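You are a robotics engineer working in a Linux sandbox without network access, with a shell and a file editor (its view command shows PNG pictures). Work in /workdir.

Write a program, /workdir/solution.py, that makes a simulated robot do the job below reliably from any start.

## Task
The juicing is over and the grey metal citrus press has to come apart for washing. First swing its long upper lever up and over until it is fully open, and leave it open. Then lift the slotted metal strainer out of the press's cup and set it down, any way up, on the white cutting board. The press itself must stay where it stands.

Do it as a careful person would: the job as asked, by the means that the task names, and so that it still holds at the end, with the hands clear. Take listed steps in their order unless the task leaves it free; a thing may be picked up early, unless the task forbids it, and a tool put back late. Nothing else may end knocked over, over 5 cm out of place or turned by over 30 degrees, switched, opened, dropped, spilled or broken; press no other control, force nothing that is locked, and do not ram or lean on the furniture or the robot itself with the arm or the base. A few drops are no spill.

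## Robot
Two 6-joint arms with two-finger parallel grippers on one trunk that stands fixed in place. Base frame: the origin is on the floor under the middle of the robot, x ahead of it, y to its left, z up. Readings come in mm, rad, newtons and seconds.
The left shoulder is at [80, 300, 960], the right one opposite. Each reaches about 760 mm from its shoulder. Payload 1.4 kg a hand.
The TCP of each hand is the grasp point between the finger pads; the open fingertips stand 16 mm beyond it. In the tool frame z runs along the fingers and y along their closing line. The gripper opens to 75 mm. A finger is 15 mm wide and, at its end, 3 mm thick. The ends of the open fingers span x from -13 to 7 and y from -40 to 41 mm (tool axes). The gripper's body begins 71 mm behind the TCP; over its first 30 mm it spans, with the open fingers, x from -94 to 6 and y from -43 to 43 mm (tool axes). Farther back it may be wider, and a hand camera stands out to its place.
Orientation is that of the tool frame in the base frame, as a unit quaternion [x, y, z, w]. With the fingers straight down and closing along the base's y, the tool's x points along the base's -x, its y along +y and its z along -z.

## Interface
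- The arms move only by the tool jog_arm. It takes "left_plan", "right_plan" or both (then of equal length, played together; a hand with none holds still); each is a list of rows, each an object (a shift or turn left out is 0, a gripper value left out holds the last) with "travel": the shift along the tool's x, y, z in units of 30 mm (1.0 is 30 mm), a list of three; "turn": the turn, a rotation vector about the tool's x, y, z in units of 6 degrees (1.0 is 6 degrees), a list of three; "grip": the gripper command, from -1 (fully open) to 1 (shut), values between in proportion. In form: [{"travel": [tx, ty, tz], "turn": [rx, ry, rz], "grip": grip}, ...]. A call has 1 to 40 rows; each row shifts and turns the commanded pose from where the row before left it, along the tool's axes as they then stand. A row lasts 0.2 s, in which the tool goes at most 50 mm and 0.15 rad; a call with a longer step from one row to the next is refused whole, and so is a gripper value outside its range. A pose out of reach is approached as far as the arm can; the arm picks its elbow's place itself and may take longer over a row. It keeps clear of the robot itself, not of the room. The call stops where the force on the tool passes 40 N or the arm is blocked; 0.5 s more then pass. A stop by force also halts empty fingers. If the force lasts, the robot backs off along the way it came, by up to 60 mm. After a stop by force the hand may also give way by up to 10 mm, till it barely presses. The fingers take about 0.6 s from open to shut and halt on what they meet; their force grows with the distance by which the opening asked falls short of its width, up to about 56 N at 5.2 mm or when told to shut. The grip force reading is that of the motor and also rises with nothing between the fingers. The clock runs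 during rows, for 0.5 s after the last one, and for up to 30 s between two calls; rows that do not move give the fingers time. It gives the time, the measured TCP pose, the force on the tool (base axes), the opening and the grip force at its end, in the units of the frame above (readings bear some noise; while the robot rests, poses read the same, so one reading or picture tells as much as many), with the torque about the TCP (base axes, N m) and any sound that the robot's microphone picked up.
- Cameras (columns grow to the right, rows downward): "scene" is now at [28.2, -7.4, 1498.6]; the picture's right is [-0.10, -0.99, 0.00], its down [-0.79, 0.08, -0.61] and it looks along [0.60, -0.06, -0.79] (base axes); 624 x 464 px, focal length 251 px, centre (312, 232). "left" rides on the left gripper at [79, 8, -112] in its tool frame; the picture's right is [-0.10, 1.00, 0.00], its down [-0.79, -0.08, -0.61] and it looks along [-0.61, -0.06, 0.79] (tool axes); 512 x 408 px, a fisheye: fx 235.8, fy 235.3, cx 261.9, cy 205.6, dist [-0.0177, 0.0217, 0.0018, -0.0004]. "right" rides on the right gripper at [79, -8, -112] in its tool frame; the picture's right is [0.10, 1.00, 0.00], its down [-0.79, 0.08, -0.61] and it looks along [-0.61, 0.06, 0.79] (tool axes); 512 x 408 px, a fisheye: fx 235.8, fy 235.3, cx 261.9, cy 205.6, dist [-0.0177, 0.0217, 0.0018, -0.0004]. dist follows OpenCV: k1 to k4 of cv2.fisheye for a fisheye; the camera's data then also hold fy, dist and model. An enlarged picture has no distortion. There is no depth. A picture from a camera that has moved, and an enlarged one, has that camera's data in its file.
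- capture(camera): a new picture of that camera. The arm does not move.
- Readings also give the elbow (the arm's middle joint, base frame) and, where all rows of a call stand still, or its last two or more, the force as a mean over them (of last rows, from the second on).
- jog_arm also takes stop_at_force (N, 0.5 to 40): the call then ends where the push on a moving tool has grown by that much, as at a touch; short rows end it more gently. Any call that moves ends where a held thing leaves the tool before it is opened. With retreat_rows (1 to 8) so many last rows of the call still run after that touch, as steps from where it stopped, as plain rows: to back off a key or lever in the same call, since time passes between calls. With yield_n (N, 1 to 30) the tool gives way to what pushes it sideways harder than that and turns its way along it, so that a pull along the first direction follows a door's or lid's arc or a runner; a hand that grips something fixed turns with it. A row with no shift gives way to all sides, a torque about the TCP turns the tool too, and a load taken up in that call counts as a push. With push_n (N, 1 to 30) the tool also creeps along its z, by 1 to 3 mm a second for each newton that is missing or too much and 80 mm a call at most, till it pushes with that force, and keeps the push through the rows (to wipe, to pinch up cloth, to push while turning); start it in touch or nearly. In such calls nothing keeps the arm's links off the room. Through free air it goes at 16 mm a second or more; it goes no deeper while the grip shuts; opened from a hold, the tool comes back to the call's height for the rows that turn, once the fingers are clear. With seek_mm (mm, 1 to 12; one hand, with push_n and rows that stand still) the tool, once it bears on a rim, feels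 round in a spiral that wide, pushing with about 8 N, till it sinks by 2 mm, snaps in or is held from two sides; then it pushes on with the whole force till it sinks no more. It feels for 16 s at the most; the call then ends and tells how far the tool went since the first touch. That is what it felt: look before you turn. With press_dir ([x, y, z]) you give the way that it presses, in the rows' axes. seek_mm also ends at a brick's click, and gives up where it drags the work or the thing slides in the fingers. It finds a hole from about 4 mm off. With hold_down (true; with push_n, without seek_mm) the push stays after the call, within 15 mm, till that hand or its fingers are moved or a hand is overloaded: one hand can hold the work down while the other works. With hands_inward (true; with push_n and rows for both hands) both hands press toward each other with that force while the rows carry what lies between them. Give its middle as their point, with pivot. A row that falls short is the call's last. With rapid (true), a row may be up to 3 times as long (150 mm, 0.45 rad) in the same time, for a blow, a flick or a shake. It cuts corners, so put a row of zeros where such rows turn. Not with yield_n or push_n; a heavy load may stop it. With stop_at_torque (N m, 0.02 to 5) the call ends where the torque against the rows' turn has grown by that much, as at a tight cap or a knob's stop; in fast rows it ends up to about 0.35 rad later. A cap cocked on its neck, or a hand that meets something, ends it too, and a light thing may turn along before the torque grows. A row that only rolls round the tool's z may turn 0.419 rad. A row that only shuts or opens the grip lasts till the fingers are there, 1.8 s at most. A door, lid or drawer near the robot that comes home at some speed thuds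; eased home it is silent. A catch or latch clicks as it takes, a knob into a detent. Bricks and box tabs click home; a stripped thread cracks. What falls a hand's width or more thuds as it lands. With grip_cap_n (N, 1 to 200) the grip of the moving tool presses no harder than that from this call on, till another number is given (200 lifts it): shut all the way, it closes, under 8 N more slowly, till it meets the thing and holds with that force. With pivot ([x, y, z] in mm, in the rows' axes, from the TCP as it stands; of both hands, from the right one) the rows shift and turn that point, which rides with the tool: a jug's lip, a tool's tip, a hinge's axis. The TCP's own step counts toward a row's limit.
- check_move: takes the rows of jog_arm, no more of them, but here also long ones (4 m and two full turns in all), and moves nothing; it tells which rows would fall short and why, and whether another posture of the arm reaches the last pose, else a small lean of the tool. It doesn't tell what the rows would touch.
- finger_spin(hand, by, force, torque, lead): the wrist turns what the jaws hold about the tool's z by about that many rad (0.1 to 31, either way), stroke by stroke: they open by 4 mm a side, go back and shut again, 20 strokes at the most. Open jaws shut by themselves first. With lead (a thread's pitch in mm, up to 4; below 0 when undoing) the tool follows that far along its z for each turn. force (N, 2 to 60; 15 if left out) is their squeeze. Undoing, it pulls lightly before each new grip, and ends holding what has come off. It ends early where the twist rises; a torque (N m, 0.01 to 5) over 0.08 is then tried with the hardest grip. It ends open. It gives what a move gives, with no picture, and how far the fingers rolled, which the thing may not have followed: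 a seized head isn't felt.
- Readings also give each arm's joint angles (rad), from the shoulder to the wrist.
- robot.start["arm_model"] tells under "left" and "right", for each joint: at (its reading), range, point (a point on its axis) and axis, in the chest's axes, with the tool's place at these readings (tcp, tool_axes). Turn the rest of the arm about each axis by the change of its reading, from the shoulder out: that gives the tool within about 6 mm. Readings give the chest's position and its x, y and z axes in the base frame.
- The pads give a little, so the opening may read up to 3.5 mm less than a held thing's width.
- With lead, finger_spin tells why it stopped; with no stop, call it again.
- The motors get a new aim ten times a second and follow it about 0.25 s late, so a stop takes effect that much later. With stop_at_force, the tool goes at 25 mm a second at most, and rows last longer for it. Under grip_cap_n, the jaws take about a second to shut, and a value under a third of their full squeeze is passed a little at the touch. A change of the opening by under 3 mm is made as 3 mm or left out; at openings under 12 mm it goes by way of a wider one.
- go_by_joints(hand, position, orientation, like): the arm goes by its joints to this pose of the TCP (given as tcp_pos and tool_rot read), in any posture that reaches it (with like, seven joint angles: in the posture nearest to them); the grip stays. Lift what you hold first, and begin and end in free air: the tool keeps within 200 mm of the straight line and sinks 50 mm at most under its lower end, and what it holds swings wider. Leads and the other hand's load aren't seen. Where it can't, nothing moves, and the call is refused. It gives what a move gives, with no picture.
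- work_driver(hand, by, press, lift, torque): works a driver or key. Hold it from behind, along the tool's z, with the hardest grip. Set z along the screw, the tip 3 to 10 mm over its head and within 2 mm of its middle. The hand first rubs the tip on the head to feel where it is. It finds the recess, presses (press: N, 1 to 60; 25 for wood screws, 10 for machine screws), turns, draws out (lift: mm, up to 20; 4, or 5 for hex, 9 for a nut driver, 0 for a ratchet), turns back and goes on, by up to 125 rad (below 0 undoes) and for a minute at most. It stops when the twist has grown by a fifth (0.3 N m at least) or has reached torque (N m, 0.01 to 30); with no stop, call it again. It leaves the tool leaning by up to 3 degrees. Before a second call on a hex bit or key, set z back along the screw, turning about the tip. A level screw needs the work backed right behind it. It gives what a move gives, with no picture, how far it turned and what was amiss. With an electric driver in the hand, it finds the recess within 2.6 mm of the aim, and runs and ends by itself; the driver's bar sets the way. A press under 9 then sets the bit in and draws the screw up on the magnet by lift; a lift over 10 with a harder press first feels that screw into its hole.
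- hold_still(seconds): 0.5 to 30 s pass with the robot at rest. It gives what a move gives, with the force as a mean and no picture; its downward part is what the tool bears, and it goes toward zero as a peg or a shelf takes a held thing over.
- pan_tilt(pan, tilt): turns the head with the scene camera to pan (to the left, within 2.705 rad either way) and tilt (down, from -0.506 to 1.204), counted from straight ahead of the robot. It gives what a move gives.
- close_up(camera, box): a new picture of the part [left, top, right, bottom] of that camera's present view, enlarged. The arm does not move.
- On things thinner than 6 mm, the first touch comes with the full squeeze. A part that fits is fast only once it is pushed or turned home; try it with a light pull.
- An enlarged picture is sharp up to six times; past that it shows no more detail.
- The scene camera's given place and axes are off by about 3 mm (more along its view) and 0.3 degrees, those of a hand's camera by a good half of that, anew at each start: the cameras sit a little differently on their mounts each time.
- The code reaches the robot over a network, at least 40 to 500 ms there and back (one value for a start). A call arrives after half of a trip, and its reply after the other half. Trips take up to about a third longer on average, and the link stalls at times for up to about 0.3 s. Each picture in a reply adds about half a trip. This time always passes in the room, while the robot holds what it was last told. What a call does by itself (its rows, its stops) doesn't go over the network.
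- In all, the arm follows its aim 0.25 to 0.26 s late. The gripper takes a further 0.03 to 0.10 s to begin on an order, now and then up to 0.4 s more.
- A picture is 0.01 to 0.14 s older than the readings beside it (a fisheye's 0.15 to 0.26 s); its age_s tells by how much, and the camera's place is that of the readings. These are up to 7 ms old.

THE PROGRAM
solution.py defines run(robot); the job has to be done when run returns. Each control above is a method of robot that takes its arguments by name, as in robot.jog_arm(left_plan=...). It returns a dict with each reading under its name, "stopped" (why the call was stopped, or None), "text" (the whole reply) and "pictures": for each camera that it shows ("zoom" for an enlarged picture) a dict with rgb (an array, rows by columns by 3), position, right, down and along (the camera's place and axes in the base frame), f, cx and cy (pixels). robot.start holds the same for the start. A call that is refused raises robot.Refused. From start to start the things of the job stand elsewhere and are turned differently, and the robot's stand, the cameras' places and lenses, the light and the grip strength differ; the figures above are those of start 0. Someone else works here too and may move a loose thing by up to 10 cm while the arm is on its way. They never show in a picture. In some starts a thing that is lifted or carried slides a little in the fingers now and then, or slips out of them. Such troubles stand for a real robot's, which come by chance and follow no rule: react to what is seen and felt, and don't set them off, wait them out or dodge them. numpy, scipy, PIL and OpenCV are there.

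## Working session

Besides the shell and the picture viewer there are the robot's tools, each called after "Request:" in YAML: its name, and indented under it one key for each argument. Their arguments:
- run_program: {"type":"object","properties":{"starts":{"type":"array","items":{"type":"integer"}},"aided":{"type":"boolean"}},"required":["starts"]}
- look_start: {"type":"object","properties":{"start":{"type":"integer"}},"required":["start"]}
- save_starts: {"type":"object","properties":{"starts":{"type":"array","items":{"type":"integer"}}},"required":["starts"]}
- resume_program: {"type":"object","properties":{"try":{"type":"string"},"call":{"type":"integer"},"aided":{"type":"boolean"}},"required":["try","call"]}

Start 0 reads:
time: 0.0
left_tcp_pos: [306.0, 300.1, 885.0]
left_tool_rot: [0.0, 1.0, -0.004, 0.002]
left_wrist_force: [0.1, 0.3, -0.1]
left_wrist_torque: [-0.02, -0.01, -0.02]
left_finger_gap: 75.1
left_gripper_force: 0.0
left_joint angles: [-0.005, 0.136, 0.0, 2.065, 0.935, 1.562, -0.005]
left_elbow: [116.0, 299.9, 1222.0]
right_tcp_pos: [292.8, -378.1, 884.3]
right_tool_rot: [-0.004, 1.0, -0.004, 0.002]
right_wrist_force: [-0.2, 0.2, -0.3]
right_wrist_torque: [0.0, 0.04, 0.02]
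right_finger_gap: 75.1
right_gripper_force: 0.1
right_joint angles: [-0.269, 0.127, 0.0, 2.079, 0.93, 1.578, -0.278]
right_elbow: [112.1, -314.1, 1222.2]
chest position: [0.2, 0.1, 960.1]
chest axes: [[1.0, 0.0, 0.0], [0.0, 1.0, 0.0], [0.0, 0.0, 1.0]]
head pan, tilt: [-0.099, 0.918]
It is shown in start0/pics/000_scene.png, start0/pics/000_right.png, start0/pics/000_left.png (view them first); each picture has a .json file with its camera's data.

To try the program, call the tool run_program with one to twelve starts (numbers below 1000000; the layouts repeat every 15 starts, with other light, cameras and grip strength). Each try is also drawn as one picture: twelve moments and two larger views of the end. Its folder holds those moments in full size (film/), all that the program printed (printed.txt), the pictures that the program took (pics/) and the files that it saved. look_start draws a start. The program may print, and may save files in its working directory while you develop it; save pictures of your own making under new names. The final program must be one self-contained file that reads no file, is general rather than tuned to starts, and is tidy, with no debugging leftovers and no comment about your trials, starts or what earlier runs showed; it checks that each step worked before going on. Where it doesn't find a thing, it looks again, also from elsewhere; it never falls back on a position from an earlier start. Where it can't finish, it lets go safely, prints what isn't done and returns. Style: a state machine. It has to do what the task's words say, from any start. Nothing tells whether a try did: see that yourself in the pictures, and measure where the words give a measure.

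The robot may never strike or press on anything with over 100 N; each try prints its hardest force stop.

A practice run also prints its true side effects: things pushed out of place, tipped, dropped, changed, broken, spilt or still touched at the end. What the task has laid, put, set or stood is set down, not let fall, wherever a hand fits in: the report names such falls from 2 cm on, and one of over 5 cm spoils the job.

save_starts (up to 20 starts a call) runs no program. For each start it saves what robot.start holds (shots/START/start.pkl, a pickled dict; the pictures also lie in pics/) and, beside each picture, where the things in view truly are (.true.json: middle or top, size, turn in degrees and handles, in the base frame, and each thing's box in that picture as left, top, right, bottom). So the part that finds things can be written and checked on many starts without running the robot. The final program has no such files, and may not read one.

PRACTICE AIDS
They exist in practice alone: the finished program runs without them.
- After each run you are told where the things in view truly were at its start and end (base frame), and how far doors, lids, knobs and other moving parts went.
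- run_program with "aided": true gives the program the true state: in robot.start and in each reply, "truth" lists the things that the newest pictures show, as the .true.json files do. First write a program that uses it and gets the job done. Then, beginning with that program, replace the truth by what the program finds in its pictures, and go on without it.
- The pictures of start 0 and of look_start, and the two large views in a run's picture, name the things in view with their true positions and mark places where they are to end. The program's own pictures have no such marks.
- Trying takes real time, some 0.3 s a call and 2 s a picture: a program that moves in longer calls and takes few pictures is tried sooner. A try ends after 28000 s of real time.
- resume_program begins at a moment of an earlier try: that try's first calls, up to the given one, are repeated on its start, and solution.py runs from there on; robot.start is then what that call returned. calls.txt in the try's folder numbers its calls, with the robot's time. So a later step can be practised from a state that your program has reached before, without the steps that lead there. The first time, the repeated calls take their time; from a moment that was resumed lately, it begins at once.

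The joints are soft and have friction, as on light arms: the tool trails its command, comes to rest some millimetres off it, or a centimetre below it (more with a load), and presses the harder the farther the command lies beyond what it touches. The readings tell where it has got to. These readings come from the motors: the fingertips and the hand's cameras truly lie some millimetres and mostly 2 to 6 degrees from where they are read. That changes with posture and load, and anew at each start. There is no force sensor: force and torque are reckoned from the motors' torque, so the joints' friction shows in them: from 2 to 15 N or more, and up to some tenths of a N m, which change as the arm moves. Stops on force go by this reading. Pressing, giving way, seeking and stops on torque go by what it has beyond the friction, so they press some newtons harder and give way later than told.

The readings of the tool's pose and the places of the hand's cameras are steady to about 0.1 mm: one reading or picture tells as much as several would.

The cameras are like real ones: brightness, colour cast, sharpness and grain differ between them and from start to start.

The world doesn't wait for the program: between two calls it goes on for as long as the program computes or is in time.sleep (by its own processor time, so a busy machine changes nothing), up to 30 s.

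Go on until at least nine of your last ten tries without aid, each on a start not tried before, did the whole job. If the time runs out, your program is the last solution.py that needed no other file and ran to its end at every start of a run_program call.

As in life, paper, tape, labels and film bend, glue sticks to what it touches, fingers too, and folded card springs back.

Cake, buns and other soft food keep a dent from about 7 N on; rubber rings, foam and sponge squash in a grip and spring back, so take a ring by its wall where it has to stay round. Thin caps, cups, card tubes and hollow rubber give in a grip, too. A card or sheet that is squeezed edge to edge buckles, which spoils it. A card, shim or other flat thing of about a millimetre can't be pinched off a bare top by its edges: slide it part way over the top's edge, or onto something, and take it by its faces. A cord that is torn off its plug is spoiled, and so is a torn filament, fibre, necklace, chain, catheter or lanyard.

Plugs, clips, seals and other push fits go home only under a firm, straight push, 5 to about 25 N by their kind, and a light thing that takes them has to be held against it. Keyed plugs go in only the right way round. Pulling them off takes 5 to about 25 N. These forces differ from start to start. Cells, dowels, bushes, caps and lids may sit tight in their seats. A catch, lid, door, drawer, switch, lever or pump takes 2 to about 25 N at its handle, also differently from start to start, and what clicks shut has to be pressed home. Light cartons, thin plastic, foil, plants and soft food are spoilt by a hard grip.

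```bash
cd /workdir; ls -laR . | head -60; cat start0/pics/*.json; nproc; free -g; python3 -c "import cv2, numpy, scipy; print(cv2.__version__, numpy.__version__, scipy.__version__)"
```

```text
.:
total 16
drwxr-xr-x  4 agent agent 4096 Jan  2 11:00 .
drwxr-xr-x 22 root  root  4096 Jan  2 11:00 ..
drwxr-xr-x  2 agent agent 4096 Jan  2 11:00 pics
drwxr-xr-x  3 agent agent 4096 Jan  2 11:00 start0

./pics:
total 8
drwxr-xr-x 2 agent agent 4096 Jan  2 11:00 .
drwxr-xr-x 4 agent agent 4096 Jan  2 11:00 ..

./start0:
total 12
drwxr-xr-x 3 agent agent 4096 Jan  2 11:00 .
drwxr-xr-x 4 agent agent 4096 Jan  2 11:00 ..
drwxr-xr-x 2 agent agent 4096 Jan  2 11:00 pics

./start0/pics:
total 1064
drwxr-xr-x 2 agent agent   4096 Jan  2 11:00 .
drwxr-xr-x 3 agent agent   4096 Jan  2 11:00 ..
-rw-r--r-- 1 agent agent    273 Jan  1  1970 000_left.json
-rw-r--r-- 1 agent agent 275824 Jan  1  1970 000_left.png
-rw-r--r-- 1 agent agent    274 Jan  1  1970 000_right.json
-rw-r--r-- 1 agent agent 325463 Jan  1  1970 000_right.png
-rw-r--r-- 1 agent agent    190 Jan  1  1970 000_scene.json
-rw-r--r-- 1 agent agent 461487 Jan  1  1970 000_scene.png
{"position": [225.7, 308.9, 996.4], "right": [0.0965, 0.9953, -0.0088], "down": [0.7846, -0.0707, 0.616], "along": [0.6125, -0.0663, -0.7876], "f": 235.8, "cx": 261.9, "cy": 205.6, "fy": 235.3, "dist": [-0.0177, 0.0217, 0.0018, -0.0004], "model": "fisheye", "age_s": 0.227}{"position": [213.1, -383.9, 995.1], "right": [-0.1078, 0.9941, -0.0104], "down": [0.7839, 0.0914, 0.6141], "along": [0.6114, 0.0581, -0.7892], "f": 235.8, "cx": 261.9, "cy": 205.6, "fy": 235.3, "dist": [-0.0177, 0.0217, 0.0018, -0.0004], "model": "fisheye", "age_s": 0.178}{"position": [28.2, -7.4, 1498.6], "right": [-0.1, -0.995, 0.0], "down": [-0.7907, 0.0795, -0.607], "along":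 [0.6039, -0.0607, -0.7947], "f": 251.1, "cx": 312.0, "cy": 232.0, "age_s": 0.022}2
               total        used        free      shared  buff/cache   available
Mem:               3           0           3           0           0           3
Swap:              0           0           0
4.12.0 2.3.5 1.16.1
```

View /workdir/start0/pics/000_scene.png

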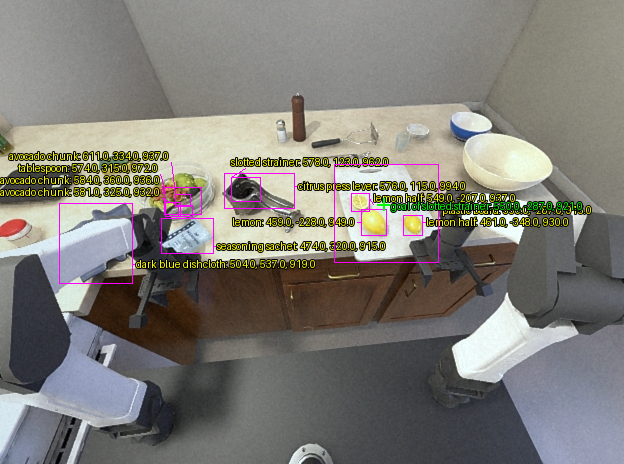

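View /workdir/start0/pics/000_right.png

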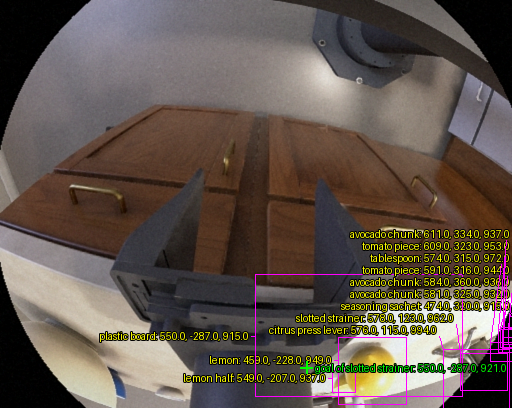

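View /workdir/start0/pics/000_left.png

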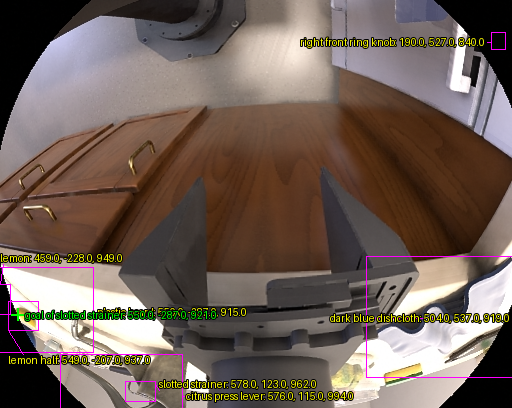

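Request:
save_starts:
  starts: [0,1,2,3,4,5,6,7,8,9,10,11,12,13,14]

```text
shots/0: start.pkl, pics/000_scene.true.json, pics/000_right.true.json, pics/000_left.true.json
shots/1: start.pkl, pics/000_scene.true.json, pics/000_right.true.json, pics/000_left.true.json
shots/2: start.pkl, pics/000_scene.true.json, pics/000_right.true.json, pics/000_left.true.json
shots/3: start.pkl, pics/000_scene.true.json, pics/000_right.true.json, pics/000_left.true.json
shots/4: start.pkl, pics/000_scene.true.json, pics/000_right.true.json, pics/000_left.true.json
shots/5: start.pkl, pics/000_scene.true.json, pics/000_right.true.json, pics/000_left.true.json
shots/6: start.pkl, pics/000_scene.true.json, pics/000_right.true.json, pics/000_left.true.json
shots/7: start.pkl, pics/000_scene.true.json, pics/000_right.true.json, pics/000_left.true.json
shots/8: start.pkl, pics/000_scene.true.json, pics/000_right.true.json, pics/000_left.true.json
shots/9: start.pkl, pics/000_scene.true.json, pics/000_right.true.json, pics/000_left.true.json
shots/10: start.pkl, pics/000_scene.true.json, pics/000_right.true.json, pics/000_left.true.json
shots/11: start.pkl, pics/000_scene.true.json, pics/000_right.true.json, pics/000_left.true.json
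shots/12: start.pkl, pics/000_scene.true.json, pics/000_right.true.json, pics/000_left.true.json
shots/13: start.pkl, pics/000_scene.true.json, pics/000_right.true.json, pics/000_left.true.json
shots/14: start.pkl, pics/000_scene.true.json, pics/000_right.true.json, pics/000_left.true.json
```

```bash
cd /workdir; ls -R . | head -60
```

```text
.:
pics
shots
start0

./pics:

./shots:
0
1
10
11
12
13
14
2
3
4
5
6
7
8
9

./shots/0:
pics
start.pkl

./shots/0/pics:
000_left.json
000_left.png
000_left.true.json
000_right.json
000_right.png
000_right.true.json
000_scene.json
000_scene.png
000_scene.true.json

./shots/1:
pics
start.pkl

./shots/1/pics:
000_left.json
000_left.png
000_left.true.json
000_right.json
000_right.png
000_right.true.json
000_scene.json
000_scene.png
000_scene.true.json

./shots/10:
pics
start.pkl

./shots/10/pics:
000_left.json
```

```bash
cd /workdir; cat shots/0/pics/000_scene.true.json; echo; python3 -c "
import pickle
d=pickle.load(open('shots/0/start.pkl','rb'))
for k,v in d.items():
    if k=='pictures':
        for c,p in v.items(): print(c,{kk:(vv if kk!='rgb' else vv.shape) for kk,vv in p.items()})
    else: print(k,v)
"
```

```text
{"time_s": 0.0, "things": [{"name": "citrus press lever", "centre": [576.0, 115.0, 994.0], "handles": [[532.0, 28.0, 984.0]], "moves": "turns", "axis": [0.89, -0.45, 0.0], "pivot": [600.0, 162.0, 1002.0], "now": 143.0, "shut_open": [143.0, 0.0], "box": [224, 173, 294, 208]}, {"name": "slotted strainer", "centre": [578.0, 123.0, 962.0], "size": [69.0, 89.0, 85.0], "yaw": 63.0, "tilt": 0, "foot_top_z": [919.0, 1005.0], "handles": [[567.0, 96.0, 988.0]], "box": [231, 177, 260, 201]}, {"name": "board", "top": [550.0, -287.0, 921.0], "size": [350.0, 234.0], "yaw": 1.0}, {"name": "seasoning sachet", "centre": [474.0,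 320.0, 915.0], "size": [109.0, 147.0, 11.0], "yaw": -140.0, "tilt": 0, "foot_top_z": [910.0, 921.0], "box": [161, 218, 213, 253]}, {"name": "lemon half", "centre": [461.0, -348.0, 930.0], "corners": [[432.0, -359.0, 926.0], [475.0, -371.0, 925.0], [490.0, -338.0, 925.0], [447.0, -326.0, 925.0]], "top_z": 946.0, "box": [403, 215, 422, 235]}, {"name": "lemon", "centre": [459.0, -228.0, 949.0], "size": [84.0, 58.0, 57.0], "yaw": 31.0, "tilt": 0, "foot_top_z": [921.0, 978.0], "box": [361, 209, 386, 235]}, {"name": "right front ring knob", "centre": [190.0, 527.0, 840.0], "handles": [[190.0, 518.0, 840.0]], "moves": "turns", "axis": [0.0, 1.0, 0.0], "pivot": [190.0, 540.0, 840.0], "now": 0.0, "shut_open": [0.0, 180.0]}, {"name": "plastic board", "centre": [550.0, -287.0, 915.0], "size": [380.0, 260.0, 11.0], "yaw": 1.0, "tilt": 0, "foot_top_z": [910.0, 921.0], "box": [334, 164, 438, 262]}, {"name": "avocado chunk", "centre": [581.0, 325.0, 932.0], "corners": [[567.0, 329.0, 940.0], [586.0, 307.0, 927.0], [596.0, 323.0, 936.0], [579.0, 340.0, 928.0]], "top_z": 945.0, "box": [178, 205, 192, 216]}, {"name": "avocado chunk", "centre": [584.0, 360.0, 936.0], "corners": [[567.0, 356.0, 937.0], [597.0, 346.0, 932.0], [600.0, 365.0, 927.0], [579.0, 378.0, 937.0]], "top_z": 955.0, "box": [165, 202, 180, 216]}, {"name": "tomato piece", "centre": [591.0, 316.0, 944.0], "corners": [[586.0, 315.0, 945.0], [593.0, 309.0, 946.0], [596.0, 318.0, 944.0], [592.0, 324.0, 946.0]], "top_z": 949.0}, {"name": "tablespoon", "centre": [574.0, 315.0, 972.0], "size": [190.0, 41.0, 38.0], "yaw": -11.0, "tilt": 13, "foot_top_z": [932.0, 1012.0], "box": [164, 187, 201, 214]}, {"name": "lemon half", "centre": [549.0, -207.0, 937.0], "corners": [[516.0, -209.0, 941.0], [541.0, -232.0, 945.0], [582.0, -208.0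, 940.0], [557.0, -183.0, 946.0]], "top_z": 946.0, "box": [351, 193, 369, 211]}, {"name": "tomato piece", "centre": [609.0, 323.0, 953.0], "corners": [[601.0, 315.0, 954.0], [606.0, 314.0, 950.0], [618.0, 327.0, 954.0], [614.0, 330.0, 955.0]], "top_z": 959.0}, {"name": "dark blue dishcloth", "centre": [504.0, 537.0, 919.0], "corners": [[368.0, 540.0, 913.0], [474.0, 406.0, 918.0], [648.0, 531.0, 914.0], [532.0, 675.0, 916.0]], "top_z": 938.0, "own_corners": [[648.0, 531.0, 914.0], [532.0, 675.0, 916.0], [368.0, 540.0, 913.0], [474.0, 406.0, 918.0]], "lies_open": 0.82, "box": [59, 203, 132, 283]}, {"name": "avocado chunk", "centre": [611.0, 334.0, 937.0], "corners": [[591.0, 333.0, 941.0], [601.0, 311.0, 942.0], [640.0, 334.0, 938.0], [618.0, 357.0, 938.0]], "top_z": 952.0, "box": [175, 194, 190, 206]}]}
stopped None
text time: 0.0
left_tcp_pos: [306.0, 300.1, 885.0]
left_tool_rot: [0.0, 1.0, -0.004, 0.002]
left_wrist_force: [0.1, 0.3, -0.1]
left_wrist_torque: [-0.02, -0.01, -0.02]
left_finger_gap: 75.1
left_gripper_force: 0.0
left_joint angles: [-0.005, 0.136, 0.0, 2.065, 0.935, 1.562, -0.005]
left_elbow: [116.0, 299.9, 1222.0]
right_tcp_pos: [292.8, -378.1, 884.3]
right_tool_rot: [-0.004, 1.0, -0.004, 0.002]
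right_wrist_force: [-0.2, 0.2, -0.3]
right_wrist_torque: [0.0, 0.04, 0.02]
right_finger_gap: 75.1
right_gripper_force: 0.1
right_joint angles: [-0.269, 0.127, 0.0, 2.079, 0.93, 1.578, -0.278]
right_elbow: [112.1, -314.1, 1222.2]
chest position: [0.2, 0.1, 960.1]
chest axes: [[1.0, 0.0, 0.0], [0.0, 1.0, 0.0], [0.0, 0.0, 1.0]]
head pan, tilt: [-0.099, 0.918]
time 0.0
left_tcp_pos [306.0, 300.1, 885.0]
left_tool_rot [0.0, 1.0, -0.004, 0.002]
left_wrist_force [0.1, 0.3, -0.1]
left_wrist_torque [-0.02, -0.01, -0.02]
left_finger_gap 75.1
left_gripper_force 0.0
left_joint angles [-0.005, 0.136, 0.0, 2.065, 0.935, 1.562, -0.005]
left_elbow [116.0, 299.9, 1222.0]
right_tcp_pos [292.8, -378.1, 884.3]
right_tool_rot [-0.004, 1.0, -0.004, 0.002]
right_wrist_force [-0.2, 0.2, -0.3]
right_wrist_torque [0.0, 0.04, 0.02]
right_finger_gap 75.1
right_gripper_force 0.1
right_joint angles [-0.269, 0.127, 0.0, 2.079, 0.93, 1.578, -0.278]
right_elbow [112.1, -314.1, 1222.2]
chest position [0.2, 0.1, 960.1]
chest axes [[1.0, 0.0, 0.0], [0.0, 1.0, 0.0], [0.0, 0.0, 1.0]]
head pan, tilt [-0.099, 0.918]
scene {'position': array([  28.2,   -7.4, 1498.6]), 'right': array([-0.1  , -0.995,  0.   ]), 'down': array([-0.7907,  0.0795, -0.607 ]), 'along': array([ 0.6039, -0.0607, -0.7947]), 'f': 251.1, 'cx': 312.0, 'cy': 232.0, 'age_s': 0.022, 'rgb': (464, 624, 3)}
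right {'position': array([ 213.1, -383.9,  995.1]), 'right': array([-0.1078,  0.9941, -0.0104]), 'down': array([0.7839, 0.0914, 0.6141]), 'along': array([ 0.6114,  0.0581, -0.7892]), 'f': 235.8, 'cx': 261.9, 'cy': 205.6, 'fy': 235.3, 'dist': array([-0.0177,  0.0217,  0.0018, -0.0004]), 'model': 'fisheye', 'age_s': 0.178, 'rgb': (408, 512, 3)}
left {'position': array([225.7, 308.9, 996.4]), 'right': array([ 0.0965,  0.9953, -0.0088]), 'down': array([ 0.7846, -0.0707,  0.616 ]), 'along': array([ 0.6125, -0.0663, -0.7876]), 'f': 235.8, 'cx': 261.9, 'cy': 205.6, 'fy': 235.3, 'dist': array([-0.0177,  0.0217,  0.0018, -0.0004]), 'model': 'fisheye', 'age_s': 0.227, 'rgb': (408, 512, 3)}
arm_model {'left': {'at': [-0.00471, 0.13596, 0.0, 2.0656, 0.93619, 1.56294, -0.00454], 'range': [[-2.58309, 3.01942], [-1.53589, 2.05949], [0.0, 0.0], [0.03491, 3.05433], [-1.53589, 1.53589], [0.03491, 3.10669], [-2.05949, 2.05949]], 'point': [[60.0, 300.0, -40.9], [80.0, 300.1, 0.0], [80.0, 300.1, 0.0], [115.8, 300.2, 261.6], [349.0, 301.3, 165.5], [388.8, 301.5, 91.7], [349.4, 301.1, 56.2]], 'axis': [[0.0, 0.0, -1.0], [-0.0047, 1.0, 0.0], [0.0, 0.0, 0.0], [-0.0047, 1.0, 0.0], [-0.0047, 1.0, 0.0], [1.0, 0.0047, 0.0038], [-0.0038, 0.0079, 1.0]], 'slides': [False, False, False, False, False, False, False], 'tcp': [305.9, 300.0, -74.9], 'tool_axes': [[-1.0, -0.0001, -0.0038], [-0.0001, 1.0, -0.0079], [0.0038, -0.0079, -1.0]]}, 'right': {'at': [-0.26843, 0.12706, 0.0, 2.07921, 0.93009, 1.57848, -0.27786], 'range': [[-2.58309, 3.01942], [-1.53589, 2.05949], [0.0, 0.0], [0.03491, 3.05433], [-1.53589, 1.53589], [0.03491, 3.10669], [-2.05949, 2.05949]], 'point': [[60.0, -300.0, -40.9], [79.3, -305.3, 0.0], [79.3, -305.3, 0.0], [111.5, -314.1, 261.9], [336.0, -375.9, 164.7], [374.4, -386.5, 90.9], [336.5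, -376.3, 55.4]], 'axis': [[0.0, 0.0, 1.0], [0.2652, 0.9642, 0.0], [0.0, 0.0, 0.0], [0.2652, 0.9642, 0.0], [0.2652, 0.9642, 0.0], [-0.9642, 0.2652, -0.0051], [0.0029, -0.0087, -1.0]], 'slides': [False, False, False, False, False, False, False], 'tcp': [292.8, -377.9, -75.7], 'tool_axes': [[-1.0, -0.0095, -0.0029], [-0.0095, 0.9999, -0.0088], [0.0029, -0.0087, -1.0]]}}
```

```bash
cd /workdir; python3 -c "
from PIL import Image
import numpy as np
for part in range(3):
    ims=[Image.open(f'shots/{i}/pics/000_scene.png').convert('RGB') for i in range(part*6,min(15,part*6+6))]
    W=Image.new('RGB',(624*3,464*2))
    for k,im in enumerate(ims): W.paste(im,((k%3)*624,(k//3)*464))
    W.save(f'pics/m{part}.png')
"
```

```text
(no output)
```

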